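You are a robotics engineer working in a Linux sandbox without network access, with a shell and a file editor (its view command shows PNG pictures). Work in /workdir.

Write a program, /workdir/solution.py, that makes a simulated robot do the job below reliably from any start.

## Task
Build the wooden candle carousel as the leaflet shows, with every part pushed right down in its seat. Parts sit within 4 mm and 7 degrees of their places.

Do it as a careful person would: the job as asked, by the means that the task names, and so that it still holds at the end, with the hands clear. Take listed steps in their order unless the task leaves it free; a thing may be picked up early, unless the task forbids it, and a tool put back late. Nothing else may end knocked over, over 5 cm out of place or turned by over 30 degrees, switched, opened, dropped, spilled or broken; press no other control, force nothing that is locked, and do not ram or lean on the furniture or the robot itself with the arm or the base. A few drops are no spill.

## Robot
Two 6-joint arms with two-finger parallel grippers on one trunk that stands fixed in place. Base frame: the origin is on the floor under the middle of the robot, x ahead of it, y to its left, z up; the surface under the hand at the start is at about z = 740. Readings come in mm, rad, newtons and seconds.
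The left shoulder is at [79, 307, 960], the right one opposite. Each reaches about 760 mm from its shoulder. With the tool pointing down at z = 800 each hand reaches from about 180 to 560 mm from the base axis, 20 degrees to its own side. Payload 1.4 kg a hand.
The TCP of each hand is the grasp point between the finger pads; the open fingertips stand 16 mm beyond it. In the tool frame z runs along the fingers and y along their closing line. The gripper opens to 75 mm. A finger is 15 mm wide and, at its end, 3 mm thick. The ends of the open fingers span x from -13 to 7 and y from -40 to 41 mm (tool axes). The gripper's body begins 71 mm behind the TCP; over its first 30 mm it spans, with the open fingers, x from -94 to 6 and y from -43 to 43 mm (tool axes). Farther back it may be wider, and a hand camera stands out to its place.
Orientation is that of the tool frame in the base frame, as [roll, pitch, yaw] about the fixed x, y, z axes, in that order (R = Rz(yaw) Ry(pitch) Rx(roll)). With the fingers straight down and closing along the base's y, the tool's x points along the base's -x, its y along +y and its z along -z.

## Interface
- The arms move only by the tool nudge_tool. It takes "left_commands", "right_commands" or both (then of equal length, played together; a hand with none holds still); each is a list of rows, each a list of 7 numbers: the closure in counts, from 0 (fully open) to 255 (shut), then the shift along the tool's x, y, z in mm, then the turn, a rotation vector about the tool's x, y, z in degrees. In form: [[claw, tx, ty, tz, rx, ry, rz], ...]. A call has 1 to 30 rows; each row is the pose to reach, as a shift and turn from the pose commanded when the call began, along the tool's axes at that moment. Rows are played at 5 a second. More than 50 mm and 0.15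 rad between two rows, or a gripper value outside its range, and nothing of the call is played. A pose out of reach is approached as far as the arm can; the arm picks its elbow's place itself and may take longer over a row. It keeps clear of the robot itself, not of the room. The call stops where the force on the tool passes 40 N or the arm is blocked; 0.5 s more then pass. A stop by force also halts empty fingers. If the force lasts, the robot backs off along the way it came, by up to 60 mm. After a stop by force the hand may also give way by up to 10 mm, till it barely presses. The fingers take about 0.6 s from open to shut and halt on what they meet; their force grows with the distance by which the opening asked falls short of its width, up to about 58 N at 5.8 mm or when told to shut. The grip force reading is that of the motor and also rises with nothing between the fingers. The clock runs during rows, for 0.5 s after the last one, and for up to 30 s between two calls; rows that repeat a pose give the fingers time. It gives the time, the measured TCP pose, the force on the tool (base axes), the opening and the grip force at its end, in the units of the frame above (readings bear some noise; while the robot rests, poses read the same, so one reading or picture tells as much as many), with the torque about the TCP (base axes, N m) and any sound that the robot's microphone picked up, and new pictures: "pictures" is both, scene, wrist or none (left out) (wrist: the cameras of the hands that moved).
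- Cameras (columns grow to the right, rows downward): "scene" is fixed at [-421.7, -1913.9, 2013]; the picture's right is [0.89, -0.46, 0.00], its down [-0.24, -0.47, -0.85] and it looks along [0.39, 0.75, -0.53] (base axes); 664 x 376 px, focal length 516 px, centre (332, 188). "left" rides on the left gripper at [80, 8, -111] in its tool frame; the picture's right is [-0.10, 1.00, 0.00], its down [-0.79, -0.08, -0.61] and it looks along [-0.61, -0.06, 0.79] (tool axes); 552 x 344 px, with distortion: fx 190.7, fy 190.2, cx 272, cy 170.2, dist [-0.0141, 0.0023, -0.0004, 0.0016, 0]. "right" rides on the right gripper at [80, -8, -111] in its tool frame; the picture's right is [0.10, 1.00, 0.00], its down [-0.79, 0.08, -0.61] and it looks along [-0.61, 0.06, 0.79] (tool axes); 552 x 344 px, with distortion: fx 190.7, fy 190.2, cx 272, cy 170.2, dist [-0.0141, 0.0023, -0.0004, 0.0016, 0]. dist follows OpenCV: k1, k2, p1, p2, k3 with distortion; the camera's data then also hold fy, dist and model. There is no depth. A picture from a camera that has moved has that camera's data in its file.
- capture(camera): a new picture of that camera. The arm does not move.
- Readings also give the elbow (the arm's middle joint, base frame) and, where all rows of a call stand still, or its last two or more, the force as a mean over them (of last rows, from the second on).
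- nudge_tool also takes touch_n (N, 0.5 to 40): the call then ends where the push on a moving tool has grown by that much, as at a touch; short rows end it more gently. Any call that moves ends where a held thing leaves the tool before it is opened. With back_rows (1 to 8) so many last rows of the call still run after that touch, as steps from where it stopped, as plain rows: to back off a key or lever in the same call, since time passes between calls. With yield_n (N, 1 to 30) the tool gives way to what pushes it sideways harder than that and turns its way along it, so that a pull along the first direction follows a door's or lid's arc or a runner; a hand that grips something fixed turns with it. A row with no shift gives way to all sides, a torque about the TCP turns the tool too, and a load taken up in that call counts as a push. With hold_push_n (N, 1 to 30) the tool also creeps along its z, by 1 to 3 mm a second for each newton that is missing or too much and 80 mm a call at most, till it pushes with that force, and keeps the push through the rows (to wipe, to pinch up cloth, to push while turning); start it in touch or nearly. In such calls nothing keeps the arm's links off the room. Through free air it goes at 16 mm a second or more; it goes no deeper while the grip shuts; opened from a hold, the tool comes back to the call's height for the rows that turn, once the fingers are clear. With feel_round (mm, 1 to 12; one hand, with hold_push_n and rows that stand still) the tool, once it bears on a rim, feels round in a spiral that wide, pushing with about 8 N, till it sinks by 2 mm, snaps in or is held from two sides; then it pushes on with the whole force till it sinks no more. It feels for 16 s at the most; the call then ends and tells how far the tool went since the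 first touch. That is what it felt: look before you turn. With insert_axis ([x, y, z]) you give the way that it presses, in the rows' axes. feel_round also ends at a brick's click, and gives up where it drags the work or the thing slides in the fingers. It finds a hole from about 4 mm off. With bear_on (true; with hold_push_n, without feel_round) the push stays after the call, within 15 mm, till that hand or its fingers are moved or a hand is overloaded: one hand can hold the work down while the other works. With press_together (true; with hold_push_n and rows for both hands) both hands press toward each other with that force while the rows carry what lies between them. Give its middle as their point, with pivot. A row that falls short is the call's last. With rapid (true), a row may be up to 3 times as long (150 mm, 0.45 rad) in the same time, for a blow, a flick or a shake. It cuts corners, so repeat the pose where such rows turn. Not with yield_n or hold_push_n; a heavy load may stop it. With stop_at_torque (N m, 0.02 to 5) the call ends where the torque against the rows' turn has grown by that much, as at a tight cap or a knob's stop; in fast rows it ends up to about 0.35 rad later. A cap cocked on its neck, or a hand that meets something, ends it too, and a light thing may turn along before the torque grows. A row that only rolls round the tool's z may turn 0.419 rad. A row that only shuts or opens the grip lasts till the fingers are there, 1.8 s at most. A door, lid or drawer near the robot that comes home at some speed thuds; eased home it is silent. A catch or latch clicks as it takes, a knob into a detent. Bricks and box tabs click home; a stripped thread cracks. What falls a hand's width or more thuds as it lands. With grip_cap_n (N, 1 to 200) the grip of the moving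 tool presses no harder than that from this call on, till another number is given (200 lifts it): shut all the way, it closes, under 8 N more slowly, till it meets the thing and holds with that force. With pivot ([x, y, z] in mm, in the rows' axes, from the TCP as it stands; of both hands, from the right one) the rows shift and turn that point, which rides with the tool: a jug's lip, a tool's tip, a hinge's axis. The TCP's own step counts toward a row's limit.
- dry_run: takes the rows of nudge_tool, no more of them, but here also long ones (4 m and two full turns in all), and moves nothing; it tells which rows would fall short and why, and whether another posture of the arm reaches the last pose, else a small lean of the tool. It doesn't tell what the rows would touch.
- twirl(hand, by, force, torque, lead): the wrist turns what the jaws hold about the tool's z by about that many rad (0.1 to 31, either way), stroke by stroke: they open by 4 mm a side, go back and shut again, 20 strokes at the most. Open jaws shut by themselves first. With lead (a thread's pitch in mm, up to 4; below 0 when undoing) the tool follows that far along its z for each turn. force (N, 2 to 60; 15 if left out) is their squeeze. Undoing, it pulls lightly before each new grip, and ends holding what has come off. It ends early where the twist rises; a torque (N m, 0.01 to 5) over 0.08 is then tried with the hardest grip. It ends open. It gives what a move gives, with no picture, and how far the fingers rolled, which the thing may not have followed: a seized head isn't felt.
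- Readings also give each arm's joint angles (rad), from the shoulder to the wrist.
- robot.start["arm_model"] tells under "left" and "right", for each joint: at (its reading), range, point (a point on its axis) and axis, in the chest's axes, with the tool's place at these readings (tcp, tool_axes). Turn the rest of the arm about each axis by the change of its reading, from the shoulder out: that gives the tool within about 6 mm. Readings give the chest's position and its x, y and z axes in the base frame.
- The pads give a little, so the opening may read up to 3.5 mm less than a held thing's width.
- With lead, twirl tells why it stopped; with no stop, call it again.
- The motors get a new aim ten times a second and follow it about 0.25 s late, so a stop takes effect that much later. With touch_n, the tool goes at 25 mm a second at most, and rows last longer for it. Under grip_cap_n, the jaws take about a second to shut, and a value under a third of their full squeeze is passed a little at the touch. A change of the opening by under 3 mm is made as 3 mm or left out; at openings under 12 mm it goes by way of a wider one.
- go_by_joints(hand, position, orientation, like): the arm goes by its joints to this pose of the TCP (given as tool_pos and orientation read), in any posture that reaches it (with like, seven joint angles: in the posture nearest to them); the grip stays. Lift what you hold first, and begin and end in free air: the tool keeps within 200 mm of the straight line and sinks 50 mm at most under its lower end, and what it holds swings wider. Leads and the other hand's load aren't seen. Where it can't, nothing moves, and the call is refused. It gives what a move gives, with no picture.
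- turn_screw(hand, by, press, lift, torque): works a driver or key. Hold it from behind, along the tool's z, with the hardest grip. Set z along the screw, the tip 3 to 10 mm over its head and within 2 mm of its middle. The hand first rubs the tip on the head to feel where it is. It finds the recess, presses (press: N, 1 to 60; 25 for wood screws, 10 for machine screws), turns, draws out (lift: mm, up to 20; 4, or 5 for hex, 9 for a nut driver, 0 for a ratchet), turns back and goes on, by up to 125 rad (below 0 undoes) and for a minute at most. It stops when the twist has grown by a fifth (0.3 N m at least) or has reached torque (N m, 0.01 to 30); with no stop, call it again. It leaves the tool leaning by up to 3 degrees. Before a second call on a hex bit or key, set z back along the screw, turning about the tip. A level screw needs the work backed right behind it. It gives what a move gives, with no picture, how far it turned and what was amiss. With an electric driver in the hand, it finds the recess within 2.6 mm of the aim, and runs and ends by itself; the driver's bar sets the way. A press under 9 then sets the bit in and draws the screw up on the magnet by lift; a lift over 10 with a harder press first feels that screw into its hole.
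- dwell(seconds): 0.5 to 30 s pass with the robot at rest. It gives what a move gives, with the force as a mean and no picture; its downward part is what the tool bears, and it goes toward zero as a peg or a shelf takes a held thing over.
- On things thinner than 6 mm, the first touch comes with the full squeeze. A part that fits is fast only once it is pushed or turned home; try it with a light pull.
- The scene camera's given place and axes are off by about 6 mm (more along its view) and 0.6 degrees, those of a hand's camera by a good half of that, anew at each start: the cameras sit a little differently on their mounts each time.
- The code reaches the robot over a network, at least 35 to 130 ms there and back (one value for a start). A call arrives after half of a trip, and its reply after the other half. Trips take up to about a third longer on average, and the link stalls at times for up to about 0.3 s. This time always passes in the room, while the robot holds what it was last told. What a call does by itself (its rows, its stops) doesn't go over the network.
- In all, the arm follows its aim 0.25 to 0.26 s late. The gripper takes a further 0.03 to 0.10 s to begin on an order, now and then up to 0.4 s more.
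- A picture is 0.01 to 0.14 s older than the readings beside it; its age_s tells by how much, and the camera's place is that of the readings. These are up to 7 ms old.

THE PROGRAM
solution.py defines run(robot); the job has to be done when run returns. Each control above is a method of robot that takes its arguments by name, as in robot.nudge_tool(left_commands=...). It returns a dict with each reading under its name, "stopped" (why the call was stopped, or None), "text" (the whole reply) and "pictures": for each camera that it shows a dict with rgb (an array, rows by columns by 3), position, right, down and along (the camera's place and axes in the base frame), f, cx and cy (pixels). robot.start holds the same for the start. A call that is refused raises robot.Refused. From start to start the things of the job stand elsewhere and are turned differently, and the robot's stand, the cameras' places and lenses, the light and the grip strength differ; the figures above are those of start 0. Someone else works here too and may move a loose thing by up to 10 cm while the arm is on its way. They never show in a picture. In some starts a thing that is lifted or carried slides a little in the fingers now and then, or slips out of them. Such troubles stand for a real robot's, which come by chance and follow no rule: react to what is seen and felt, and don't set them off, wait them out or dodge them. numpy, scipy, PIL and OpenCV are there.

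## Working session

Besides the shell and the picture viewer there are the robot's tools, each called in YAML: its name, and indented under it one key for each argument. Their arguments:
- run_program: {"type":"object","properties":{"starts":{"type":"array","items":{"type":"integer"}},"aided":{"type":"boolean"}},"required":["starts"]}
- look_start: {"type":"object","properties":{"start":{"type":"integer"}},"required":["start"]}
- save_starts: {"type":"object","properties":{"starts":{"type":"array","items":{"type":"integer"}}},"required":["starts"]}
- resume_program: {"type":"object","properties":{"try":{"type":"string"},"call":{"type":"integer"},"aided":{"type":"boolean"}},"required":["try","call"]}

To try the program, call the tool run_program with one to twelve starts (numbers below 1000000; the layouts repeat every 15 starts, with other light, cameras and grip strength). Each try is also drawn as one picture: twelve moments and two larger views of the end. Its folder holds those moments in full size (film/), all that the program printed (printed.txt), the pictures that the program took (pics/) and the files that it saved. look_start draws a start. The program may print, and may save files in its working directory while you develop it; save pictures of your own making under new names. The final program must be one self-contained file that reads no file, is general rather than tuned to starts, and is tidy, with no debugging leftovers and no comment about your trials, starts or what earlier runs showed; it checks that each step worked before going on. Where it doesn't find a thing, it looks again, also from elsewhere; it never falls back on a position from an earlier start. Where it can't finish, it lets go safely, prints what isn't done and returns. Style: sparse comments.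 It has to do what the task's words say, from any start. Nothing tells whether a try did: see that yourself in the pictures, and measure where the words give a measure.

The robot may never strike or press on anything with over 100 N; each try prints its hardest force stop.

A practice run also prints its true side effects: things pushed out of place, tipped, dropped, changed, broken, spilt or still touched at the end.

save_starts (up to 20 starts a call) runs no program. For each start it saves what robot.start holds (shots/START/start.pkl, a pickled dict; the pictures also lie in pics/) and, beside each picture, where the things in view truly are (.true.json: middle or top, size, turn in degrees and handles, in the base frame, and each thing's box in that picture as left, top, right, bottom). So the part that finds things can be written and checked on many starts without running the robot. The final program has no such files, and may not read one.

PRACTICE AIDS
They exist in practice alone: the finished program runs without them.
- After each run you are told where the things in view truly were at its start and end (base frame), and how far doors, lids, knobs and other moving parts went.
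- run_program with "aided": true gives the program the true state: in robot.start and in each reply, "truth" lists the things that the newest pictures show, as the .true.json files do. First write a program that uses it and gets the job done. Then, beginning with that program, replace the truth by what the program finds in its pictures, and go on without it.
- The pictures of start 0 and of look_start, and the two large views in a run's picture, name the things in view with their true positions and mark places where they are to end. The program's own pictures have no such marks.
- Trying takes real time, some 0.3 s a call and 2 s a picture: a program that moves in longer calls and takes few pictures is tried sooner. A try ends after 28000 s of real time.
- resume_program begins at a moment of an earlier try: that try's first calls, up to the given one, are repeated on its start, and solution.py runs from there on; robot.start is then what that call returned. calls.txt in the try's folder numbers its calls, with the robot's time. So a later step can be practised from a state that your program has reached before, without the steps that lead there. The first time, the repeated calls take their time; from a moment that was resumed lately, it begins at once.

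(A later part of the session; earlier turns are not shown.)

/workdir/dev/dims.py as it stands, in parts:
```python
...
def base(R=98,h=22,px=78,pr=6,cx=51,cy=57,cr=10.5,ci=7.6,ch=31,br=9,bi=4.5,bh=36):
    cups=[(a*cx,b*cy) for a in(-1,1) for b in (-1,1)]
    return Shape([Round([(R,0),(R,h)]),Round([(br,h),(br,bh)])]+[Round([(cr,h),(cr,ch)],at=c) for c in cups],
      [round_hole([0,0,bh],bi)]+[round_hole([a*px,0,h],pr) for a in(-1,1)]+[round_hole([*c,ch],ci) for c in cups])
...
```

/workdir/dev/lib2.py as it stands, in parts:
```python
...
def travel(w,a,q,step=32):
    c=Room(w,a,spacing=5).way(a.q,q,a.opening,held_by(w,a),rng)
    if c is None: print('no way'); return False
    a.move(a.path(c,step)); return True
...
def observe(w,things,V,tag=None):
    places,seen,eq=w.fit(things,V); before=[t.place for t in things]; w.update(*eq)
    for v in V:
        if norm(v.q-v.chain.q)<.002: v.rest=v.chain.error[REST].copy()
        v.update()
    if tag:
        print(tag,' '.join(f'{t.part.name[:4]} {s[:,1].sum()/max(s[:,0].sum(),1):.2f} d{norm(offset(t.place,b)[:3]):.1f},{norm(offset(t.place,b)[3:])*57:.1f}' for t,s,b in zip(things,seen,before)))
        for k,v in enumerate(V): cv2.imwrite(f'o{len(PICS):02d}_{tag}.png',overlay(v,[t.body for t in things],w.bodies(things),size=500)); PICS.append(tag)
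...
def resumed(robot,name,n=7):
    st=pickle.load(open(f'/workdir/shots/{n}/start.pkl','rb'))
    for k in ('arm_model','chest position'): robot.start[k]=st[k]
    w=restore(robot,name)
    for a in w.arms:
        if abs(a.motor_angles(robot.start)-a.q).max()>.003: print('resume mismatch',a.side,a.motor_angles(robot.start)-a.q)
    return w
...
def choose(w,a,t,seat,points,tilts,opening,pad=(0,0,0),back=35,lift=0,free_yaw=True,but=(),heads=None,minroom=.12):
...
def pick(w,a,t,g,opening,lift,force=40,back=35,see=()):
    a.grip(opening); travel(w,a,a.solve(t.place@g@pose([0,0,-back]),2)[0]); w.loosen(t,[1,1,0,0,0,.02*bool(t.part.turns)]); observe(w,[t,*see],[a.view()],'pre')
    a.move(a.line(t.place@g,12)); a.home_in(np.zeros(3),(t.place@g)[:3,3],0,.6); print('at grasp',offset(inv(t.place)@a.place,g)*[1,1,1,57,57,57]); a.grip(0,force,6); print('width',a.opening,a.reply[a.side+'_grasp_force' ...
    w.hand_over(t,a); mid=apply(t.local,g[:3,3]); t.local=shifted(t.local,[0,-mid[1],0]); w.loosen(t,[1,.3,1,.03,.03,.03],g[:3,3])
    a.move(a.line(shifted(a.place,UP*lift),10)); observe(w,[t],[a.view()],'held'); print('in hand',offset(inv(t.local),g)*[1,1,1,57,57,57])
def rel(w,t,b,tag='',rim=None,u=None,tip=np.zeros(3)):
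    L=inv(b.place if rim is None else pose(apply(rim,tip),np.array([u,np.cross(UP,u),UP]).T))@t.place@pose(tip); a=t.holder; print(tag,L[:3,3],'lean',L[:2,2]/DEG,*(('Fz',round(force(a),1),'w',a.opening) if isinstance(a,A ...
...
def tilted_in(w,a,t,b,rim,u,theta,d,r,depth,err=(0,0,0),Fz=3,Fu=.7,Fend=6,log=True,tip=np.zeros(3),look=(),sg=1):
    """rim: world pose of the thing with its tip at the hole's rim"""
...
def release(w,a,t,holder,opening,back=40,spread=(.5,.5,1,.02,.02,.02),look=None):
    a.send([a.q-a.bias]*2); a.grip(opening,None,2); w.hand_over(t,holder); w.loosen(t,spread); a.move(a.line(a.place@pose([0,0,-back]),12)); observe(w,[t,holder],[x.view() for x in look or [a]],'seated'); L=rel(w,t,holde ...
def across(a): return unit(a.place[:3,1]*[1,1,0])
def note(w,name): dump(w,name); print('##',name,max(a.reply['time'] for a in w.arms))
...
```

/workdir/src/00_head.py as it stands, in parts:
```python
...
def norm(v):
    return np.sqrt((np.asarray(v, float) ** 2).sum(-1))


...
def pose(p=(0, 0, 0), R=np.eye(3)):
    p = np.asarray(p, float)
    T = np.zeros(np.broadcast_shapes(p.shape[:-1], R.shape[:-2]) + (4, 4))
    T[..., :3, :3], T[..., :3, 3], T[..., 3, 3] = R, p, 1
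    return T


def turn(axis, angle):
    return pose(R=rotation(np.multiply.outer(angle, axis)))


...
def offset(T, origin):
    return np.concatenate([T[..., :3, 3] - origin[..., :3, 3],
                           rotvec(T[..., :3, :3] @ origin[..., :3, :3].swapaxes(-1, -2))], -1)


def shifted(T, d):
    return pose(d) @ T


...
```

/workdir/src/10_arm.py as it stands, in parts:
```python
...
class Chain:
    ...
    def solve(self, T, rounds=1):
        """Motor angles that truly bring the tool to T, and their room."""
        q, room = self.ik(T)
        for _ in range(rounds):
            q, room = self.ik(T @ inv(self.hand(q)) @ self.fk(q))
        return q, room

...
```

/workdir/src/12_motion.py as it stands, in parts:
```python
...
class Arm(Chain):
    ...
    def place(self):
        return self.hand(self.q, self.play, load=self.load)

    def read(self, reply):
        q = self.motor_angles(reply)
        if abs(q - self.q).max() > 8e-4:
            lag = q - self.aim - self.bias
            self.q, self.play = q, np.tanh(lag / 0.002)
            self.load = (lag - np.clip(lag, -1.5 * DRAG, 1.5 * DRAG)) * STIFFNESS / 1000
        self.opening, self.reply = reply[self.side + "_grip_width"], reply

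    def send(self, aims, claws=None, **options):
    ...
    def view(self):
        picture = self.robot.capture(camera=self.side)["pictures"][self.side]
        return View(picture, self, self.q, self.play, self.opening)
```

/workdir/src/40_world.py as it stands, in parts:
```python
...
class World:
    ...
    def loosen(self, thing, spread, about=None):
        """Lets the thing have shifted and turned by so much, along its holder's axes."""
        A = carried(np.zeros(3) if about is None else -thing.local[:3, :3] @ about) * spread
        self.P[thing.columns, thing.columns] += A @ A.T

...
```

```bash
cd /workdir && cat solution.py dev/mk7.py dev/dims.py dev/fake.py dev/fake2.py dev/sh.py dev/ld.py dev/truths.py dev/lib1.py; ls runs runs/020_start7
```

```text
exec(open('/workdir/dev/lib2.py').read())
def run(robot):
    w=resumed(robot,'/workdir/runs/015_start7/w3.pkl'); L,R=w.arms; base=w.all(BASE)[0]; sp=w.all(SPINDLE)[0]; tt=w.all(TURNTABLE)[0]
    w.hand_over(tt,base); w.loosen(tt,[.5,.5,1,.01,.01,.05]); w.loosen(sp,[0,0,0,.01,.01,0]); w.loosen(base,[1,1,0,0,0,.01]); free=list(TREE_HOLES)
    travel(w,L,viewpoint(w,L,apply(base.place,[0,0,55]),-70,40,190)); observe(w,[tt,sp,base],[L.view()],'look'); rel(w,tt,base,'tt'); park(w,L)
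    for k,(t,z) in enumerate(zip(w.all(TREE),(35,27,50))):
        near=R.points[0]; ang=lambda h: wrap(np.arctan2(*(near-tt.place[:3,3])[1::-1])-np.arctan2(*((tt.place@h)[:3,3]-tt.place[:3,3])[1::-1]))
        i=int(np.argmin([abs(ang(h)) for h in free])); h=free.pop(i); print('TREE',z)
        for _ in range(3):
            if abs(ang(h))>.4: spin(w,R,sp,165,np.clip(ang(h),-1.3,1.3),[tt])
        seat=tt.place@h@pose([0,0,-8]); g,S=choose(w,R,t,seat,[(0,0,z)],(25,35,45,52),42,lift=40); pick(w,R,t,g,42,30,20)
        travel(w,R,R.solve(shifted(S,UP*25)@inv(t.local),2)[0]); w.loosen(t,[.5,.1,.5,.01,.03,0],g[:3,3]); observe(w,[t,tt],[R.view()],'hover')
        rim=tt.place@h@turn(UP,offset(t.place,tt.place@h)[5]); u=unit((tt.place[:3,3]-rim[:3,3])*[1,1,0])
        tilted_in(w,R,t,tt,rim,u,.17,1.6,3.15,8,Fz=2,Fu=.5,Fend=6,look=[R]); observe(w,[t,tt],[R.view()],'in'); rel(w,t,tt,'  seen',tt.place@h,u)
        release(w,R,t,tt,42); note(w,f'w{k}.pkl')
exec(open('/workdir/dev/lib2.py').read())
class R_: pass
st,L=pickle.load(open('runs/008_start7/log.pkl','rb')); rb=R_(); rb.start=st
A=arms_of(rb,'runs/008_start7/err.pkl'); C={a.side:a for a in A}
W=[View(l['pic'],C[l['side']],l['q'][l['side']],l['play'][l['side']],l['w'][l['side']]) for l in L]+oldviews('004_start7',C)[2][::6]
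t=time.time(); P,ag=calibrate(A,W); print(time.time()-t)
for a in A: a.error[REST]=0
w=World(A,P); F=pickle.load(open('v/fit1.pkl','rb'))
for k,p in dict(base=BASE,turntable=TURNTABLE,hub=HUB,bar=CROSSBAR,board=BOARD,rack=RACK).items(): w.add(p,F[k][0],ON_TABLE)
rack=w.things[-1]
for p,l in IN_RACK: w.add(p,l,[.5,.5,.3,.015,.015,0],rack)
def near(X,d,n=14):
    V=[v for v in W if norm(v.eye-X)<d and v.inside(v.project(np.array(X,float)),10) and not hides(v.hand_bodies(),v.eye,np.array([X],float),0)[0]]
    return sorted(V,key=lambda v:norm(v.eye-X))[:n]
for X in ((578,-67),(354,194),(327,109)): w.add(TREE,seek(TREE,pose([X[0]+7,X[1]+7,740]),near((*X,770),300,5),[6,6,0,0,0,0])[0],[2,2,.3,.003,.003,0])
for t in truths(7):
    if t['name']=='vane':
        row=np.array((-0.21,-0.49,0.845) if t['tilt']<50 else (0.131,-0.988,0.081)); R=rotation(unit(np.cross(row,UP))*np.arccos(unit(row)[2])); R=rotation(UP*(t['yaw']*DEG-np.arctan2(R[1,0],R[0,0])))@R
        T=pose(R=R); T[:3,3]=np.array(t['centre'])+[5,7,0]-R@VANE.middle; T[2,3]=740+(14.3 if t['tilt']<50 else 5.6)
        T,s=seek(VANE,T,near(t['centre'],400,6),[6,6,.5,.02,.02,.1]); w.add(VANE,T,[2,2,1,.03,.03,.05])
for t in w.things:
    V=near(t.middle,450,8); b=t.place; pl,seen,eq=w.fit([t],V); w.update(*eq)
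    print(t.part.name,t.place[:3,3],np.arctan2(t.place[1,0],t.place[0,0])/DEG,len(V),(seen[...,1].sum()/seen[...,0].sum()).round(2),offset(t.place,b)*[1,1,1,57,57,57],w.doubt(t)*[1,1,1,57,57,57])
c=w.things[0].place[:3,3]
w.clutter=thinned(np.r_[Shape([Block([(x,c[1]+y,z) for x,z in ((700,740),(790,1020),(900,740)) for y in (-230,230)])]).surface,Shape([box((250,800),(330,900),(740,860))]).surface],12)
dump(w,'v/w7.pkl')
exec(open('/workdir/dev/rect.py').read())
from scipy.spatial import cKDTree
def slab(x,y,h,c,colour=WOOD): return Block([(sx*(x-a),sy*(y-b),z) for sx in(-1,1) for sy in(-1,1) for a,b in((0,c),(c,0),(.3*c,.3*c)) for z in (0,h)],colour)
def base(R=98,h=22,px=78,pr=6,cx=51,cy=57,cr=10.5,ci=7.6,ch=31,br=9,bi=4.5,bh=36):
    cups=[(a*cx,b*cy) for a in(-1,1) for b in (-1,1)]
    return Shape([Round([(R,0),(R,h)]),Round([(br,h),(br,bh)])]+[Round([(cr,h),(cr,ch)],at=c) for c in cups],
      [round_hole([0,0,bh],bi)]+[round_hole([a*px,0,h],pr) for a in(-1,1)]+[round_hole([*c,ch],ci) for c in cups])
def turntable(R=50,h=8,br=12,bh=27,bi=4.5,tr=33,ti=3.5):
    return Shape([Round([(R,0),(R,h)],WHITE),Round([(br,h),(br,bh)])],[round_hole([0,0,bh],bi)]+[round_hole([tr*np.cos(a),tr*np.sin(a),h],ti,WHITE) for a in np.arange(3)*2*np.pi/3])
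def hub(R=29,h=14,sr=21,sw=8,kr=9.5,k1=22,k2=26,nr=5,br=7,b1=33,tr=3.5,top=39):
    return Shape([Round([(R,0),(R,h)],RED),Round([(kr,h),(kr,k1),(nr,k2)]),Round([(nr,k2),(br,b1),(tr,top)])],[square_hole(turn(UP,k*np.pi/3)@pose([sr,0,h]),sw,RED) for k in range(6)])
def tree(pr=3,ph=8,fr=7,z0=12,r0=13,r1=8,z1=28,r2=10.5,r3=5.5,z2=44,r4=7.5,r5=.8,top=62):
    return Shape([Round([(pr,0),(pr,ph)]),Round([(fr,ph),(fr,z0)]),Round([(r0,z0),(r1,z1)],GREEN),Round([(r2,z1),(r3,z2)],GREEN),Round([(r4,z2),(r5,top)],GREEN)])
def bar(x=92,y=12,h=14,c=8,px=78,pr=5,mr=5):
    return Shape([slab(x,y,h,c)],[round_hole([0,0,h],mr)]+[round_hole([a*px,0,h],pr) for a in(-1,1)])
def board(x=148,y=31,h=22,pitch=48,sy=-13,sw=8):
    return Shape([slab(x,y,h,3)],[square_hole(pose([(k-2.5)*pitch,sy,h]),sw) for k in range(6)])
def rack(x=126,y=52,h=26,pitch=52,sy=-30,r=3.5):
    return Shape([slab(x,y,h,3)],[round_hole([k*pitch,sy,h],r) for k in (-1,0,1)])
def vane(px=3.5,p=3.5,pl=13,x0=-4,x1=38,sw=4,sh=10,b0=26,b1=82,b2=90,w0=7,w1=22,w2=14,bt=1.5,bz=5,roll=33):
    T=pose([0,0,bz])@turn(EX,roll*DEG)
    return Shape([box((-px,px),(-p,p),(-pl,0)),box((x0,x1),(-sw,sw),(0,sh)),Block(apply(T,[(x,s*w,z) for x,w in((b0,w0),(b1,w1),(b2,w2)) for s in(-1,1) for z in(-bt,bt)]))])
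def candle(r=7,z1=55,tr=2.5,z2=62):
    return Shape([Round([(r,0),(r,z1),(tr,z2)],RED)])
def spindle(r=4,c0=36,c1=40,cr=9,z1=185.5,tr=2.7):
    return Shape([Round([(r,0),(r,z1),(tr,189)]),Round([(cr,c0),(cr,c1)])])
def pillar(r=9,pr=5,z1=134,z2=149,tr=3.5,z0=16):
    return Shape([Round([(r,z0),(r,z0+12)]),Round([(r,z0+30),(r,z1-34)]),Round([(r,z1-12),(r,z1)]),Round([(pr,z1),(pr,z2),(tr,151)])])
def overlay(v,bodies,others=(),s=4,pad=14,size=400):
    O=[Outline(v,sh,T,list(others)+[b for b in bodies if b[1] is not T],1.5) for sh,T in bodies]; uv=np.concatenate([o.uv for o in O]); kind=np.concatenate([o.kind for o in O])
    if len(uv)<3: return np.zeros((10,10,3),np.uint8)
    a=np.maximum(uv.min(0)-pad,0).astype(int); b=(uv.max(0)+pad).astype(int); crop=v.rgb[a[1]:b[1],a[0]:b[0],::-1]; s=size/max(crop.shape[:2])
    im=cv2.resize(crop,None,fx=s,fy=s,interpolation=cv2.INTER_CUBIC)
    for p,k in zip(((uv-a+.5)*s-.5),kind): cv2.circle(im,tuple(np.round(p).astype(int)),1,[(255,0,0),(0,255,0),(255,0,255)][k],-1)
    return im[::-1,::-1].copy()
rng=np.random.default_rng(0)
def seek(shape,T,views,sig,others=(),n=400,its=(4,4,2.5,2.5,1.5,1.5,.8,.8)):
    sig=np.array(sig,float); Cv=np.diag(sig**2)
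    for blur in its:
        O=[o for o in (Outline(v,shape,T,list(others),5) for v in views) if len(o.P)]
        d=rng.multivariate_normal(np.zeros(6),Cv,n); d[0]=0
        s=likeness(O,T,moved(T,d),blur); k=np.argsort(-s)[:n//16]; T=moved(T,d[k[:6]].mean(0)); Cv=np.cov(d[k].T)*.8+Cv*.1
    return T,s.max()
VS=np.r_[[.5]*3,[.002]*3,0.001,.1,.1]
def fitdims(fn,places,views,free,sigT,others=(),rounds=4,d0={},vs=VS):
    import inspect
    D={k:p.default for k,p in inspect.signature(fn).parameters.items()}; D.update(d0); D0=dict(D); m=len(places); exp=list(places)
    for it in range(rounds):
        sh=fn(**D); spread=np.diag(np.r_[np.tile(sigT,m),np.tile(vs,len(views))]**2)
        places,H,g,seen=align([sh]*m,exp,places,views,list(others),spread,3); ch=spread@np.linalg.solve(np.eye(len(g))+H@spread,g)
        if it==rounds-1: break
        alt=[fn(**{**D,k:D[k]+.15}) for k in free]; n0=len(g); n=n0+len(free); HH=np.zeros((n,n)); gg=np.zeros(n)
        for (i,T),(j,v) in itertools.product(enumerate(places),enumerate(views)):
            o=Outline(v,sh,T,list(others)+[(sh,U) for U in places if U is not T])
            if len(o.P)<6: continue
            o.measure(); gp,bc=v.slopes(o.P,o.normal); cols=np.r_[6*i+np.arange(6),6*m+9*j+np.arange(9),n0+np.arange(len(free))]
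            pl,w=o.nearest(bc@ch[cols[6:15]],1.5 if it<2 else 1); Jd=[]
            for a in alt:
                rows=a.outline(apply(inv(T),v.eye)); Q=apply(T,rows[:,:3]); own=sh.outline(apply(inv(T),v.eye)); k0=cKDTree(apply(T,own[:,:3])).query(o.P)[1]
                k=cKDTree(np.c_[rows[:,:3],5*unit(rows[:,6:9])]).query(np.c_[own[k0,:3],5*unit(own[k0,6:9])])[1]; dd=Q[k]-o.P; tg=own[k0,3:6]@T[:3,:3].T
                al=(dd*tg).sum(1); out=unit(own[k0,6:9]@T[:3,:3].T); dd=dd-tg*al[:,None]-0.5*((rows[k,6:9]/norm(rows[k,6:9])[:,None])@T[:3,:3].T-out)*0
                bend=((rows[k,3:6]@T[:3,:3].T-tg))*al[:,None]/2; dd=dd-bend
                Jd.append(np.where(norm(dd)<.4,(dd*gp).sum(1)/.15,0))
            J=np.c_[gp,np.cross(o.P-T[:3,3],gp),bc,np.array(Jd).T,o.kind!=2]; made=J[:,:6]@offset(T,exp[i]); w=w/.25
            Hk=J.T@(J*w[:,None]); gk=J.T@(w*(pl+made)); l=1/(Hk[-1,-1]+1/.12**2)
            HH[np.ix_(cols,cols)]+=Hk[:-1,:-1]-np.outer(Hk[:-1,-1],Hk[:-1,-1])*l; gg[cols]+=gk[:-1]-Hk[:-1,-1]*l*gk[-1]
        HH+=np.diag(np.r_[1/np.maximum(np.diag(spread),1e-12),np.ones(len(free))/1.5**2]); st=np.linalg.solve(HH,gg); sd=np.sqrt(np.diag(np.linalg.inv(HH)))[n0:]
        for k,x in zip(free,st[n0:]): D[k]+=x
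    print(fn.__name__,' '.join(f'{k}={D[k]:.2f}({s:.2f})' for k,s in zip(free,sd)),'score',(seen[...,1].sum(1)/seen[...,0].sum(1)).round(2).tolist())
    return sh,places,D
# kinematic stand-in, to catch python errors in dev scripts
import sys,pickle,numpy as np,os
from scipy.spatial.transform import Rotation as Ro
exec(open('/workdir/dev/ld.py').read())
class Fake:
    class Refused(Exception): pass
    def __init__(s,n):
        s.start=pickle.load(open(f'/workdir/shots/{n%15}/start.pkl','rb')); s.C={k:Chain(s.start,k) for k in SIDES}
        s.T={k:s.C[k].fk(s.C[k].motor_angles(s.start)) for k in SIDES}; s.t=0; s.w={k:75. for k in SIDES}
        sys.path.insert(0,'/workdir/dev'); from truths import truths; s.start['truth']=truths(n)
    def out(s):
        r=dict(s.start); r['time']=s.t; r['stopped']=None
        for k in SIDES:
            r[k+'_tool_pos']=s.T[k][:3,3]; r[k+'_orientation']=Ro.from_matrix(s.T[k][:3,:3]).as_euler('xyz'); r[k+'_joint angles']=np.insert(s.C[k].ik(s.T[k])[0],2,0); r[k+'_grip_width']=s.w[k]; r[k+'_mean force']=[0,0,0]
        return r
    def nudge_tool(s,left_commands=None,right_commands=None,**k):
        for side,rows in (('left',left_commands),('right',right_commands)):
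            if rows is None: continue
            a=np.array(rows); assert len(a)<=30 and a.shape[1]==7
            d=np.diff(np.r_[np.zeros((1,6)),a[:,1:]],axis=0); assert norm(d[:,:3]).max()<50 and norm(d[:,3:]).max()*DEG<0.15,d
            s.T[side]=s.T[side]@pose(a[-1,1:4],rotation(a[-1,4:]*DEG)); s.w[side]=75*(1-a[-1,0]/255); n=len(a)
        s.t+=0.2*n+0.6; return s.out()
    def capture(s,camera): s.t+=1; return dict(pictures=s.start['pictures'])
    def dry_run(s,**k): return {}
    def dwell(s,seconds): s.t+=seconds; return s.out()
    def go_by_joints(s,hand,position,orientation,**k): s.T[hand]=pose(position,Ro.from_euler('xyz',orientation).as_matrix()); return s.out()
import runpy
os.makedirs('/tmp/fake',exist_ok=True); os.chdir('/tmp/fake')
F=Fake(int(sys.argv[1])); runpy.run_path('/workdir/solution.py')['run'](F); print('ok, time',F.t)
# kinematic dry run of a resumed dev script: fake2.py w.pkl
import sys; name=sys.argv[1]; sys.argv[1]='7'; src=open('/workdir/dev/fake.py').read()
exec(src.replace("F=Fake(int(sys.argv[1]));","""F=Fake(7); D=pickle.load(open(name,'rb'))
for k,d in zip(SIDES,D['arms']): F.T[k]=F.C[k].fk(d['aim'])
F.start=F.out()
"""+"pass;"))
import sys,cv2,numpy as np,glob
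# sh.py height cols files: sheet of pictures of any size -> v/a.png
H,cols=int(sys.argv[1]),int(sys.argv[2]); ims=[]
for f in sys.argv[3:]:
    im=cv2.imread(f)
    if '/pics/' in f and 'scene' not in f: im=im[::-1,::-1]
    s=H/im.shape[0] if im.shape[1]<1.8*im.shape[0] else 1.8*H/im.shape[1]; im=cv2.resize(im,None,fx=s,fy=s,interpolation=cv2.INTER_CUBIC if s>1 else cv2.INTER_AREA); im=np.pad(im,((0,H+3-im.shape[0]),(0,3),(0,0)))
    cv2.putText(im,f.split('/')[-1][:-4],(3,14),0,.5,(0,0,255),1); ims.append(im)
R=[np.hstack(ims[i:i+cols]) for i in range(0,len(ims),cols)]; W=max(r.shape[1] for r in R)
cv2.imwrite('/workdir/v/a.png',np.vstack([np.pad(r,((0,0),(0,W-r.shape[1]),(0,0))) for r in R]))
import sys,pickle,glob,time,os
for f in sorted(glob.glob('/workdir/src/*.py')): exec(compile(open(f).read(),f,'exec'))
np.set_printoptions(suppress=True,linewidth=200,precision=1)
def oldviews(run,C=None):
    st,L=pickle.load(open(f'/workdir/runs/{run}/log.pkl','rb'))
    C=C or {s:Chain(st,s) for s in SIDES}; W=[]
    for side,p,R,r,*tag in L:
        for cam,pic in r['pictures'].items():
            if cam=='scene': continue
            c=C[cam]; q=c.motor_angles(r); play=np.tanh((q-c.ik(pose(p,R))[0])/0.002) if cam==side else 0*q
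            v=View(pic,c,q,play,r[cam+'_grip_width']); v.tag=tag[0] if tag else ''; v.truth=r.get('truth'); W.append(v)
    return st,C,W
def showerr(C):
    for s,c in C.items():
        e=c.error; print(s,'zero',e[ZERO]*1e3,'sag',e[SAG]*1e3,'play',e[PLAY]*1e3,'load',e[LOAD]*1e3,'\n   stand',e[STAND]*[1,1,1,1e3,1e3,1e3],'link',e[LINK]*1e3,'mount',e[MOUNT]*[1,1,1,1e3,1e3,1e3],'lens',e[LENS]*[1e3,1,1])
import pickle,json,glob,sys
def truths(s):
    T={}
    for f in glob.glob(f'/workdir/shots/{s%15}/pics/*.true.json'):
        d=json.load(open(f))
        if isinstance(d,dict): d=[x for v in d.values() if isinstance(v,list) for x in v if isinstance(x,dict)]
        for t in d: T[(t['name'],tuple(t['centre']))]=t
    return sorted(T.values(),key=lambda t:t['name'])
if __name__=='__main__':
    for s in sys.argv[1:]:
        print(s)
        for t in truths(int(s)): print('  ',t['name'],t['centre'],t['size'],t['yaw'],t['tilt'],t['foot_top_z'])
exec(open('/workdir/dev/ld.py').read())
LOG=[]
class Mover:
    def __init__(s,robot,side,err=None):
        s.r,s.side=robot,side; s.c=Chain(robot.start,side)
        if err: s.c.error=pickle.load(open(err,'rb'))[side]
        s.q=s.c.motor_angles(robot.start); s.qc=s.q.copy(); s.claw=0; s.last=robot.start
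    def play(s,Q,claws=None,pic='none',tag='',**k):
        Q=np.array(Q); claws=np.full(len(Q),s.claw) if claws is None else np.array(claws)
        for i in range(0,len(Q),30):
            T=inv(s.c.fk(s.qc))@s.c.fk(Q[i:i+30])
            rows=np.c_[claws[i:i+30],T[:,:3,3],rotvec(T[:,:3,:3])/DEG].tolist()
            r=s.r.nudge_tool(**{s.side+'_commands':rows},pictures=pic if i+30>=len(Q) else 'none',**k)
            s.qc=Q[i:i+30][-1]; s.claw=claws[i:i+30][-1]; s.read(r)
            if r['stopped']: print(s.side,tag,'STOP',r['stopped']); break
        return r
    def read(s,r): s.last=r; s.q=s.c.motor_angles(r)
    def goq(s,q,hold=1,step=35,**k):
        Q=np.linspace(s.qc,q,41); T=s.c.fk(Q); d=offset(T[1:],T[:-1])
        n=int(40*max(norm(d[:,:3]).max()/step,norm(d[:,3:]).max()/0.12))+1
        return s.play(list(np.linspace(s.qc,q,n+1)[1:])+[q]*hold,**k)
    def go(s,T,**k):
        q,room=s.c.solve(T,2)
        if room<0.03: print('unreachable',T[:3,3],room); return None
        return s.goq(q,**k)
    def line(s,T,step=20,hold=1,**k):
        A=s.c.hand(s.qc); d=offset(T,A); n=int(max(norm(d[:3])/step,norm(d[3:])/0.1))+1
        Q,room=s.c.solve(moved(A,np.linspace(0,1,n+1)[1:,None]*d),2)
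        if room.min()<0.01: print('unreachable',T[:3,3],room.min()); return None
        return s.play(list(Q)+[Q[-1]]*hold,**k)
    def grip(s,claw,n=4,**k): return s.play([s.qc]*n,[claw]*n,**k)
    def sense(s): return np.tanh((s.q-s.qc)/0.002)
    def hand(s): return s.c.hand(s.q,s.sense())
def snap(M,side,tag=''):
    r=M[side].r.capture(camera=side)
    for m in M.values(): m.read(M['left'].last if M['left'].last['time']>M['right'].last['time'] else M['right'].last)
    LOG.append(dict(side=side,tag=tag,pic=r['pictures'][side],q={k:m.q for k,m in M.items()},play={k:m.sense() for k,m in M.items()},w={k:M[k].last[k+'_grip_width'] for k in M},truth=r.get('truth')))
    return r
def save(robot): pickle.dump((robot.start,LOG),open('log.pkl','wb'))
def views(run,err):
    st,L=pickle.load(open(f'/workdir/runs/{run}/log.pkl','rb')); C={s:Chain(st,s) for s in SIDES}; W=[]
    if err:
        for s in SIDES: C[s].error=pickle.load(open(err,'rb'))[s]
    for l in L:
        s=l['side']; v=View(l['pic'],C[s],l['q'][s],l['play'][s],l['w'][s]); v.log=l; W.append(v)
    return st,C,W
runs:
002_start1
003_start7
004_start12
004_start7
005_start12
006_start12
007_start12
008_start7
009_start7
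010_start7
011_start7
012_start7
013_start7
014_start7
015_start7
016_start22
016_start37
016_start52
016_start7
017_start7
018_start7
019_start7
020_start7

runs/020_start7:
calls.txt
film
film.png
o00_look.png
o01_spun.png
o02_pre.png
o03_held.png
o04_hover.png
o05_tilt.png
o06_in.png
o07_seated.png
o08_spun.png
o09_spun.png
o10_pre.png
o11_held.png
o12_hover.png
o13_tilt.png
o14_in.png
o15_seated.png
o16_spun.png
o17_spun.png
o18_pre.png
o19_held.png
o20_hover.png
o21_tilt.png
o22_in.png
o23_seated.png
pics
printed.txt
solution.py
w0.pkl
w1.pkl
w2.pkl
```

View /workdir/start0/pics/000_scene.png

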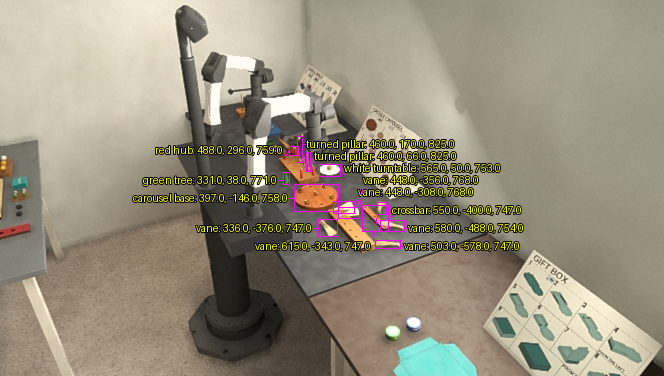

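View /workdir/runs/020_start7/film.png

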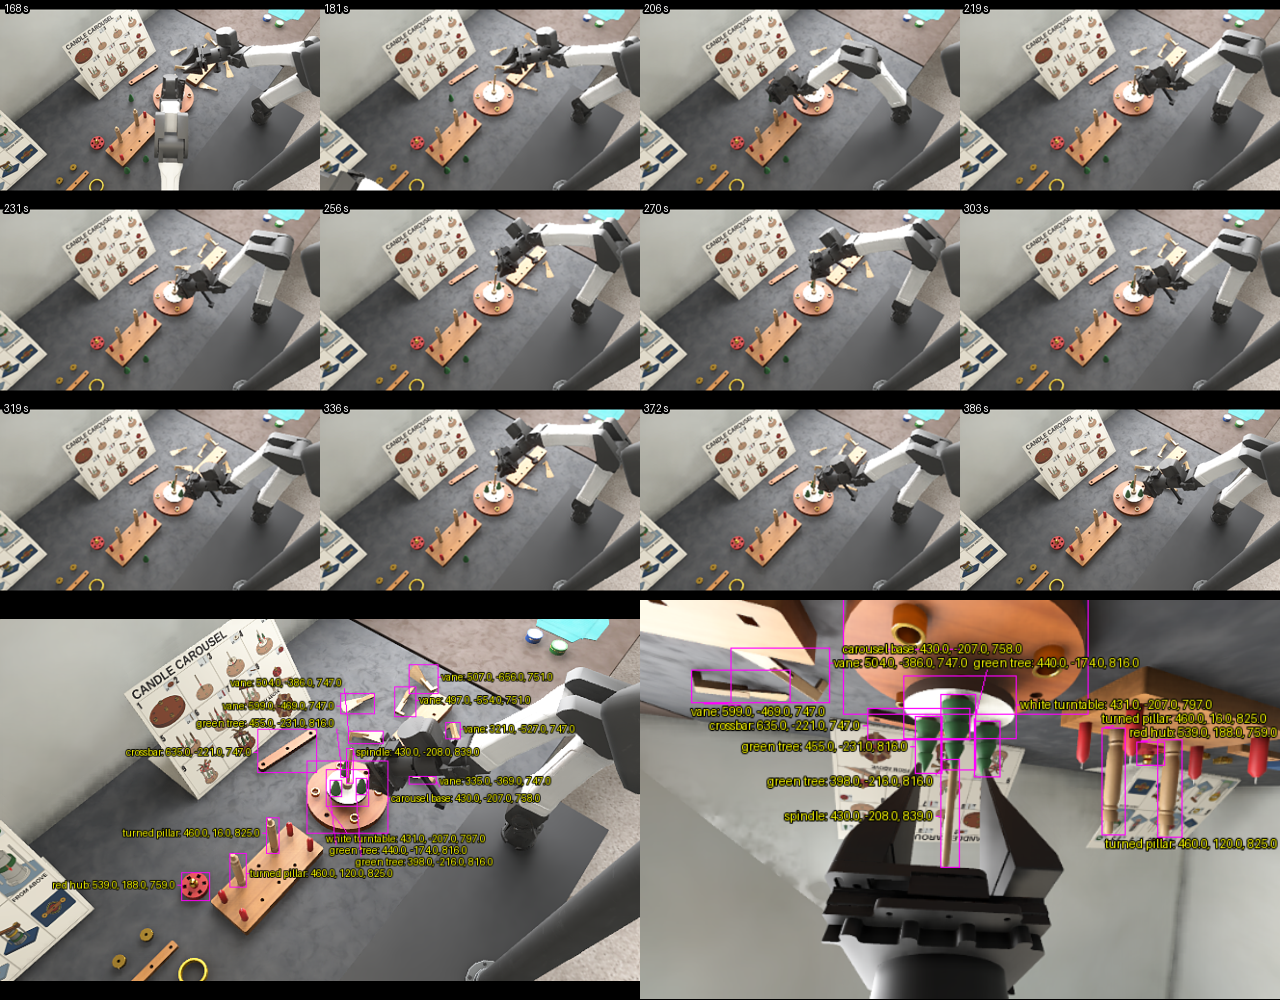

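```bash
cd /workdir && tail -5 runs/020_start7/calls.txt; tail -40 runs/020_start7/printed.txt; python3 dev/truths.py 7; cat dev/plot.py; ls v | head -80; cat dev/rect.py
```

```text
242 381.4 s capture
243 382.7 s nudge_tool
244 383.9 s nudge_tool
245 385.4 s nudge_tool
246 385.5 s capture
in hand [ 0.8 -0.2 -2.6  0.8 -0.1  0.3]
hover tree 0.38 d1.0,1.2 turn 0.62 d0.1,0.5
tilt tree 0.36 d0.3,0.3 turn 0.57 d0.1,0.0
   hover 0.1 2s [ 1.3 -0.3  6.2] lean [ 9.4 -0.6] Fz -0.7 w 24.0
   touch [-1.6 -0.9 -1. ] lean [10.5 -0.6] Fz 3.4 w 24.0
   slid [-0.2 -1.7 -2.1] lean [10.2 -0.7] Fz 5.1 w 24.0
   upright [-1.1 -0.1 -5.8] lean [ 1.  -0.5] Fz -0.5 w 24.0
  down [ -1.8  -1.1 -10.8] lean [ 0.8 -0.2] Fz 6.2 w 24.0
in tree 0.27 d0.3,0.2 turn 0.15 d0.0,0.0
  seen [ -1.9  -1.1 -11. ] lean [ 0.6 -0.3] Fz 6.2 w 24.0
seated tree 0.51 d1.3,0.8 turn 0.34 d0.0,0.1
SEATED [-17.8  30.2  -1.1] lean [-0.6  0.3]
yaw -60.38703650223201
## w1.pkl 316.6
TREE 50
spin 23.0 45
spun turn 0.79 d0.0,0.4
spun 74.48451336700703 [np.float64(74.5)]
spin 23.3 45
spun turn 0.70 d0.1,1.0
spun 44.9390073039095 [np.float64(45.9)]
grasp score 20.3 16.5 [-0.  0. 50.] tilt 52
pre tree 0.60 d0.4,0.0
at grasp [ 0.1 -0.   0.6  0.3  0.3  0.3]
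width 14.8 18.8
held tree 0.60 d0.9,0.9
in hand [-0.2  1.1  0.8 -0.2 -0.6  0.4]
hover tree 0.58 d1.1,1.2 turn 0.52 d0.1,1.8
tilt tree 0.62 d0.5,0.3 turn 0.47 d0.0,0.1
   hover 0.2 1s [-0.2 -0.2  3. ] lean [ 9.9 -0.6] Fz 3.6 w 14.8
   touch [-2.   1.1 -1.2] lean [10.6 -0.5] Fz 2.8 w 14.8
   slid [-1.3 -0.1 -4.2] lean [10.8 -0.4] Fz 3.2 w 14.8
   upright [-1.8 -0.9 -4.7] lean [ 1.  -0.6] Fz -2.8 w 14.8
  down [ -3.6  -1.6 -11.4] lean [ 1.2 -0.3] Fz 9.6 w 14.8
in tree 0.40 d1.0,0.1 turn 0.40 d0.1,0.1
  seen [ -4.   -1.5 -12.3] lean [ 1.3 -0.3] Fz 9.6 w 14.8
seated tree 0.28 d2.0,0.4 turn 0.31 d0.0,0.1
SEATED [38.3  0.4 -3.4] lean [-1.2 -0.5]
yaw 92.03736330421685
## w2.pkl 385.4
7
   carousel base [430.0, -208.0, 758.0] [196.0, 196.0, 36.0] -89.0 0 [740.0, 776.0]
   crossbar [635.0, -221.0, 747.0] [184.0, 24.0, 14.0] -100.0 0 [740.0, 754.0]
   green tree [354.0, 194.0, 771.0] [26.0, 26.0, 62.0] 179.0 0 [740.0, 803.0]
   green tree [578.0, -67.0, 771.0] [26.0, 26.0, 62.0] -8.0 0 [740.0, 803.0]
   green tree [327.0, 109.0, 771.0] [26.0, 26.0, 62.0] -100.0 0 [740.0, 803.0]
   red hub [539.0, 188.0, 759.0] [58.0, 58.0, 39.0] 141.0 0 [740.0, 779.0]
   spindle [458.0, 68.0, 839.0] [18.0, 18.0, 189.0] -90.0 1 [744.0, 933.0]
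   turned pillar [460.0, 120.0, 825.0] [18.0, 18.0, 151.0] -90.0 0 [750.0, 901.0]
   turned pillar [460.0, 16.0, 825.0] [18.0, 18.0, 151.0] -90.0 0 [750.0, 901.0]
   vane [335.0, -369.0, 747.0] [94.0, 36.0, 33.0] 8.0 32 [714.0, 780.0]
   vane [504.0, -386.0, 747.0] [94.0, 36.0, 33.0] -141.0 32 [714.0, 780.0]
   vane [321.0, -527.0, 747.0] [94.0, 36.0, 33.0] 138.0 32 [714.0, 780.0]
   vane [599.0, -469.0, 747.0] [94.0, 36.0, 33.0] 59.0 32 [714.0, 780.0]
   vane [507.0, -656.0, 751.0] [94.0, 36.0, 33.0] -16.0 86 [726.0, 777.0]
   vane [497.0, -554.0, 751.0] [94.0, 36.0, 33.0] -81.0 86 [726.0, 777.0]
   white turntable [654.0, 151.0, 753.0] [100.0, 100.0, 27.0] 98.0 0 [740.0, 767.0]
import cv2,numpy as np
def plot(series,xr,yr,title='',w=520,h=330,line=False,grid=(None,None)):
    im=np.full((h,w,3),255,np.uint8); X=lambda x:int((x-xr[0])/(xr[1]-xr[0])*(w-1)); Y=lambda y:int((yr[1]-y)/(yr[1]-yr[0])*(h-1))
    for r,f,g,ax in ((xr,X,grid[0],0),(yr,Y,grid[1],1)):
        g=g or 10**np.floor(np.log10((r[1]-r[0])/2.5))
        for t in np.arange(np.ceil(r[0]/g)*g,r[1],g):
            c=(120,)*3 if abs(t)<1e-9 else (220,)*3
            cv2.line(im,*(((f(t),0),(f(t),h)) if ax==0 else ((0,f(t)),(w,f(t)))),c,1); cv2.putText(im,f'{t:g}',(f(t)+2,h-3) if ax==0 else (2,f(t)-2),0,.35,(0,0,0),1)
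    for (x,y),c in zip(series,[(255,0,0),(0,150,0),(0,0,255),(0,0,0),(200,0,200),(200,200,0)]*9):
        P=[(X(a),Y(b)) for a,b in zip(x,y)]
        for p in P: cv2.circle(im,p,2,c,-1)
        if line and P: cv2.polylines(im,[np.array(P)],False,c,1)
    cv2.putText(im,title,(40,16),0,.5,(0,0,0),1); return im
a.png
b.png
fit1.pkl
fit2.pkl
w7.pkl
exec(open('/workdir/dev/lib1.py').read())
def rect(v,O,ex,ey,w,h,sc=6,step=10,gain=1):
    us=np.arange(-w,w,1/sc); vs=np.arange(h[1],h[0],-1/sc)
    P=np.array(O)+us[None,:,None]*ex+vs[:,None,None]*ey
    im=cv2.remap(v.rgb,v.project(P).astype(np.float32),None,cv2.INTER_CUBIC)[...,::-1]
    im=np.clip(im*gain,0,255).astype(np.uint8).copy(); o=im.copy()
    for u in range(-int(w//step)*step,int(w)+1,step):
        x=int((u+w)*sc); cv2.line(o,(x,0),(x,9999),(255,0,0),1); cv2.putText(im,str(u),(x+2,12),0,.4,(255,255,0),1)
    for z in range(int(np.ceil(h[0]/step))*step,int(h[1])+1,step):
        y=int((h[1]-z)*sc); cv2.line(o,(0,y),(9999,y),(255,0,0),1); cv2.putText(im,str(z),(2,y-2),0,.4,(255,255,0),1)
    return cv2.addWeighted(im,.65,o,.35,0)
def side(v,xy,w,h,**k):
    d=unit(np.r_[np.array(xy)-v.eye[:2],0]); print('eye',v.eye-[*xy,740])
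    return rect(v,[*xy,740],np.cross(d,UP),UP,w,h,**k)
def top(v,xyz,w,h=None,yaw=-90,**k):
    R=turn(UP,yaw*DEG)[:3,:3]; return rect(v,xyz,R[:,0],R[:,1],w,(-(h or w),h or w),**k)
def sheet(rows,f='/workdir/v/a.png'):
    R=[]
    for r in rows:
        H=max(i.shape[0] for i in r); R.append(np.hstack([np.pad(i,((0,H-i.shape[0]+4),(0,4),(0,0))) for i in r]))
    Wd=max(r.shape[1] for r in R); cv2.imwrite(f,np.vstack([np.pad(r,((0,0),(0,Wd-r.shape[1]),(0,0))) for r in R]))
```

```bash
cd /workdir && export OMP_NUM_THREADS=1 OPENBLAS_NUM_THREADS=1 && cat > solution.py <<'EOF'
exec(open('/workdir/dev/lib2.py').read())
def run(robot):
    w=resumed(robot,'/workdir/runs/020_start7/w2.pkl'); L,R=w.arms; base=w.all(BASE)[0]; sp=w.all(SPINDLE)[0]; tt=w.all(TURNTABLE)[0]; rack=w.all(RACK)[0]
    for t in w.all(TREE):
        h=min(TREE_HOLES,key=lambda h:norm((h-t.local)[:2,3])); w.put(t,h@pose([0,0,-7.5]),[.3,.3,.5,.01,.01,0],tt)
    P=sorted(w.all(PILLAR),key=lambda t:t.place[1,3])
    for k,(t,h,z) in enumerate(zip(P,PILLAR_HOLES,(78,95))):
        print('PILLAR',z)
        seat=base.place@h@pose([0,0,-14]); g,S=choose(w,R,t,seat,[(0,0,z)],(25,35,45,52),42,lift=40); pick(w,R,t,g,42,45,40,see=[rack])
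        travel(w,R,R.solve(shifted(S,UP*35)@inv(t.local),2)[0]); w.loosen(t,[.5,.1,.5,.01,.03,0],g[:3,3]); w.loosen(base,[.5,.5,0,0,0,.005]); observe(w,[t,base],[R.view()],'hover')
        rim=base.place@h@turn(UP,offset(t.place,base.place@h)[5]); u=across(R); u=u*np.sign(u@(rim[:3,3]-base.place[:3,3]))
        tilted_in(w,R,t,base,rim,u,.15,2.5,5.6,14,Fz=3,Fu=.7,Fend=(8,20)[k],look=[R]); R.send([R.q-R.bias]*2); observe(w,[t,base],[R.view()],'in'); rel(w,t,base,'  seen',base.place@h,u)
        release(w,R,t,base,42); note(w,f'w{k}.pkl')
    C=sorted(w.all(CANDLE),key=lambda t:t.place[1,3]); H=sorted(CUPS,key=lambda h:-(base.place@h)[0,3])
    for k,(t,h,z) in enumerate(zip(C[:2],H[2:],(45,52))):
        print('CANDLE',z)
        seat=base.place@h@pose([0,0,-10]); g,S=choose(w,R,t,seat,[(0,0,z)],(15,25,35,45,52),38,lift=40); pick(w,R,t,g,38,45,25,see=[rack])
        travel(w,R,R.solve(shifted(S,UP*30)@inv(t.local),2)[0]); w.loosen(t,[.5,.1,.5,.01,.03,0],g[:3,3]); w.loosen(base,[.5,.5,0,0,0,.005]); observe(w,[t,base],[R.view()],'hover')
        rim=base.place@h@turn(UP,offset(t.place,base.place@h)[5]); u=across(R); u=u*np.sign(u@(rim[:3,3]-base.place[:3,3]))
        tilted_in(w,R,t,base,rim,u,.17,2.5,6.85,12,Fz=3,Fu=.7,Fend=(8,20)[k],look=[R]); R.send([R.q-R.bias]*2); observe(w,[t,base],[R.view()],'in'); rel(w,t,base,'  seen',base.place@h,u)
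        release(w,R,t,base,38); note(w,f'w{k+2}.pkl')
EOF
time python3 dev/fake2.py /workdir/runs/020_start7/w2.pkl 2>&1 | grep -E "grasp score|Error|ok|no way|line|SHORT" | head -20
```

```text
grasp score 20.8 16.6 [ 0. -0. 78.] tilt 52
grasp score 20.8 16.2 [ 0.  0. 95.] tilt 35
grasp score 14.7 11.5 [ 0.  0. 45.] tilt 15
grasp score 18.2 16.7 [ 0.  0. 52.] tilt 15
ok, time 210.39999999999995
real	0m15.149s
user	0m14.343s
sys	0m0.448s
```

resume_program:
  try: "020_start7"
  call: 245
  aided: true

```text
start 7: the program ran to its end; ended at 527 s after 95 calls; force stops 0; side effects: none; picture: runs/021_start7/film.png
truly, at the start (base frame, mm): carousel base middle [430.0, -208.0, 758.0], turned -89.0 degrees; spindle middle [458.0, 68.0, 839.0], turned -90.0 degrees; white turntable middle [654.0, 151.0, 753.0], turned 98.0 degrees; green tree middle [354.0, 194.0, 771.0], turned 179.0 degrees; green tree middle [578.0, -67.0, 771.0], turned -8.0 degrees; green tree middle [327.0, 109.0, 771.0], turned -100.0 degrees; turned pillar middle [460.0, 120.0, 825.0], turned -90.0 degrees; turned pillar middle [460.0, 16.0, 825.0], turned -90.0 degrees; crossbar middle [635.0, -221.0, 747.0], turned -100.0 degrees; red hub middle [539.0, 188.0, 759.0], turned 141.0 degrees; vane middle [335.0, -369.0, 747.0], turned 8.0 degrees; vane middle [504.0, -386.0, 747.0], turned -141.0 degrees; vane middle [321.0, -527.0, 747.0], turned 138.0 degrees; vane middle [599.0, -469.0, 747.0], turned 59.0 degrees; vane middle [507.0, -656.0, 751.0], turned -16.0 degrees; vane middle [497.0, -554.0, 751.0], turned -81.0 degrees
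truly, at the end (base frame, mm): carousel base middle [430.0, -207.0, 758.0], turned -89.0 degrees; spindle middle [431.0, -208.0, 839.0], turned -153.0 degrees; white turntable middle [431.0, -207.0, 797.0], turned -75.0 degrees; green tree middle [456.0, -232.0, 815.0], turned -45.0 degrees; green tree middle [440.0, -174.0, 816.0], turned -132.0 degrees; green tree middle [399.0, -216.0, 816.0], turned -173.0 degrees; turned pillar middle [429.0, -129.0, 821.0], turned -97.0 degrees; turned pillar middle [432.0, -286.0, 821.0], turned -140.0 degrees; crossbar middle [635.0, -221.0, 747.0], turned -100.0 degrees; red hub middle [539.0, 188.0, 759.0], turned 141.0 degrees; vane middle [335.0, -369.0, 747.0], turned 8.0 degrees; vane middle [504.0, -386.0, 747.0], turned -141.0 degrees; vane middle [321.0, -527.0, 747.0], turned 138.0 degrees; vane middle [599.0, -469.0, 747.0], turned 59.0 degrees; vane middle [507.0, -656.0, 751.0], turned -16.0 degrees; vane middle [497.0, -554.0, 751.0], turned -81.0 degrees
55 d1.2,1.2 base 0.59 d0.2,0.0
SEATED [78.4  2.   6.4] lean [-0.   0.7]
yaw -49.50437390419616
## w0.pkl 422.1
PILLAR 95
grasp score 20.8 16.2 [-0. -0. 95.] tilt 35
pre pill 0.56 d1.6,0.0 rack 0.82 d0.0,0.0
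at grasp [-0.4  0.5  1.   0.7 -0.2 -0.1]
width 16.8 37.7
held pill 0.50 d1.5,0.4
in hand [-0.2  0.3 -0.4  0.3 -0.1 -0.1]
hover pill 0.49 d0.6,0.6 base 0.70 d0.5,0.3
tilt pill 0.50 d0.2,0.2 base 0.71 d0.1,0.1
   hover 0.5 4s [-2.3 -1.5  4. ] lean [ 8.3 -0.1] Fz 0.3 w 16.8
   touch [-2.7  0.6 -0.5] lean [ 8.4 -0.7] Fz 2.0 w 16.8
   slid [-2.8 -0.1 -1.1] lean [ 9.4 -0.2] Fz 7.2 w 16.8
   upright [-2.3 -1.3 -0.9] lean [0.9 0.2] Fz 3.3 w 16.8
  down [ -3.   -8.1 -18.9] lean [1.  1.3] Fz 16.9 w 16.8
in pill 0.34 d0.3,0.1 base 0.58 d0.1,0.0
  seen [  0.1 -11.5 -17.8] lean [0.4 1.7] Fz 0.2 w 16.8
seated pill 0.48 d2.6,1.6 base 0.60 d0.0,0.0
SEATED [-83.5  10.7   4.8] lean [ 1.5 -3. ]
yaw 0.0033296647833053255
## w1.pkl 461.1
CANDLE 45
grasp score 18.0 13.6 [ 0.  0. 45.] tilt 35
pre cand 0.86 d0.5,0.1 rack 0.73 d0.3,0.0
at grasp [ 0.7  0.1 -0.6 -0.1 -0.  -0.1]
width 12.8 23.8
held cand 0.83 d1.3,1.5
in hand [ 0.3 -0.4 -0.5 -1.5  0.2  0.1]
hover cand 0.62 d1.0,1.2 base 0.63 d0.3,0.1
tilt cand 0.57 d0.2,0.7 base 0.63 d0.1,0.1
   hover 0.5 1s [-1.7  3.2  5.4] lean [ 9.  -1.1] Fz -0.6 w 12.8
   touch [-1.3  0.8  0.4] lean [ 9.3 -0.4] Fz 2.3 w 12.8
   slid [-0.5  2.1 -1.9] lean [ 9.6 -0.1] Fz 0.3 w 12.8
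   upright [ 0.1  2.1 -3.9] lean [ 0.2 -0.5] Fz 2.5 w 12.8
  down [  1.1   1.6 -10.9] lean [-0.2 -0.4] Fz 14.3 w 12.8
in cand 0.59 d0.4,0.4 base 0.64 d0.2,0.0
  seen [ -0.1   2.5 -11. ] lean [-0.2 -0.1] Fz -0.3 w 12.8
seated cand 0.69 d1.1,0.3 base 0.65 d0.0,0.0
SEATED [ 48.7 -55.8  19.4] lean [-0.1 -0.4]
yaw -19.605892498724426
## w2.pkl 494.0
CANDLE 52
grasp score 19.2 18.4 [ 0. -0. 52.] tilt 45
pre cand 0.86 d0.6,0.0 rack 0.78 d0.1,0.0
at grasp [-0.2  0.8  0.8  0.1  0.1 -0.2]
width 12.8 24.0
held cand 0.83 d1.7,1.4
in hand [-0.7  0.8  1.1 -0.9 -0.4 -0.3]
hover cand 0.72 d0.3,0.8 base 0.50 d0.3,0.3
tilt cand 0.70 d0.5,0.4 base 0.51 d0.2,0.0
   hover 0.4 1s [-0.8 -2.6  5.4] lean [ 9.2 -0. ] Fz -0.4 w 12.8
   touch [-2.  -0.9 -0. ] lean [ 9.8 -0.5] Fz 1.5 w 12.8
   slid [-1.3 -0.5 -3.4] lean [10.2 -0.3] Fz 0.5 w 12.8
   upright [-0.7  0.3 -4.7] lean [0.3 0.2] Fz 4.0 w 12.8
  down [-4.5 -0.6 -9.6] lean [1.3 0.5] Fz 22.1 w 12.8
in cand 0.74 d0.8,0.2 base 0.54 d0.4,0.1
  seen [-0.1 -1.  -9.7] lean [0.4 1. ] Fz 0.7 w 12.8
SHORT right [ -2.7 -24.9  -1.7 -55.5   9.4  -7. ]
```

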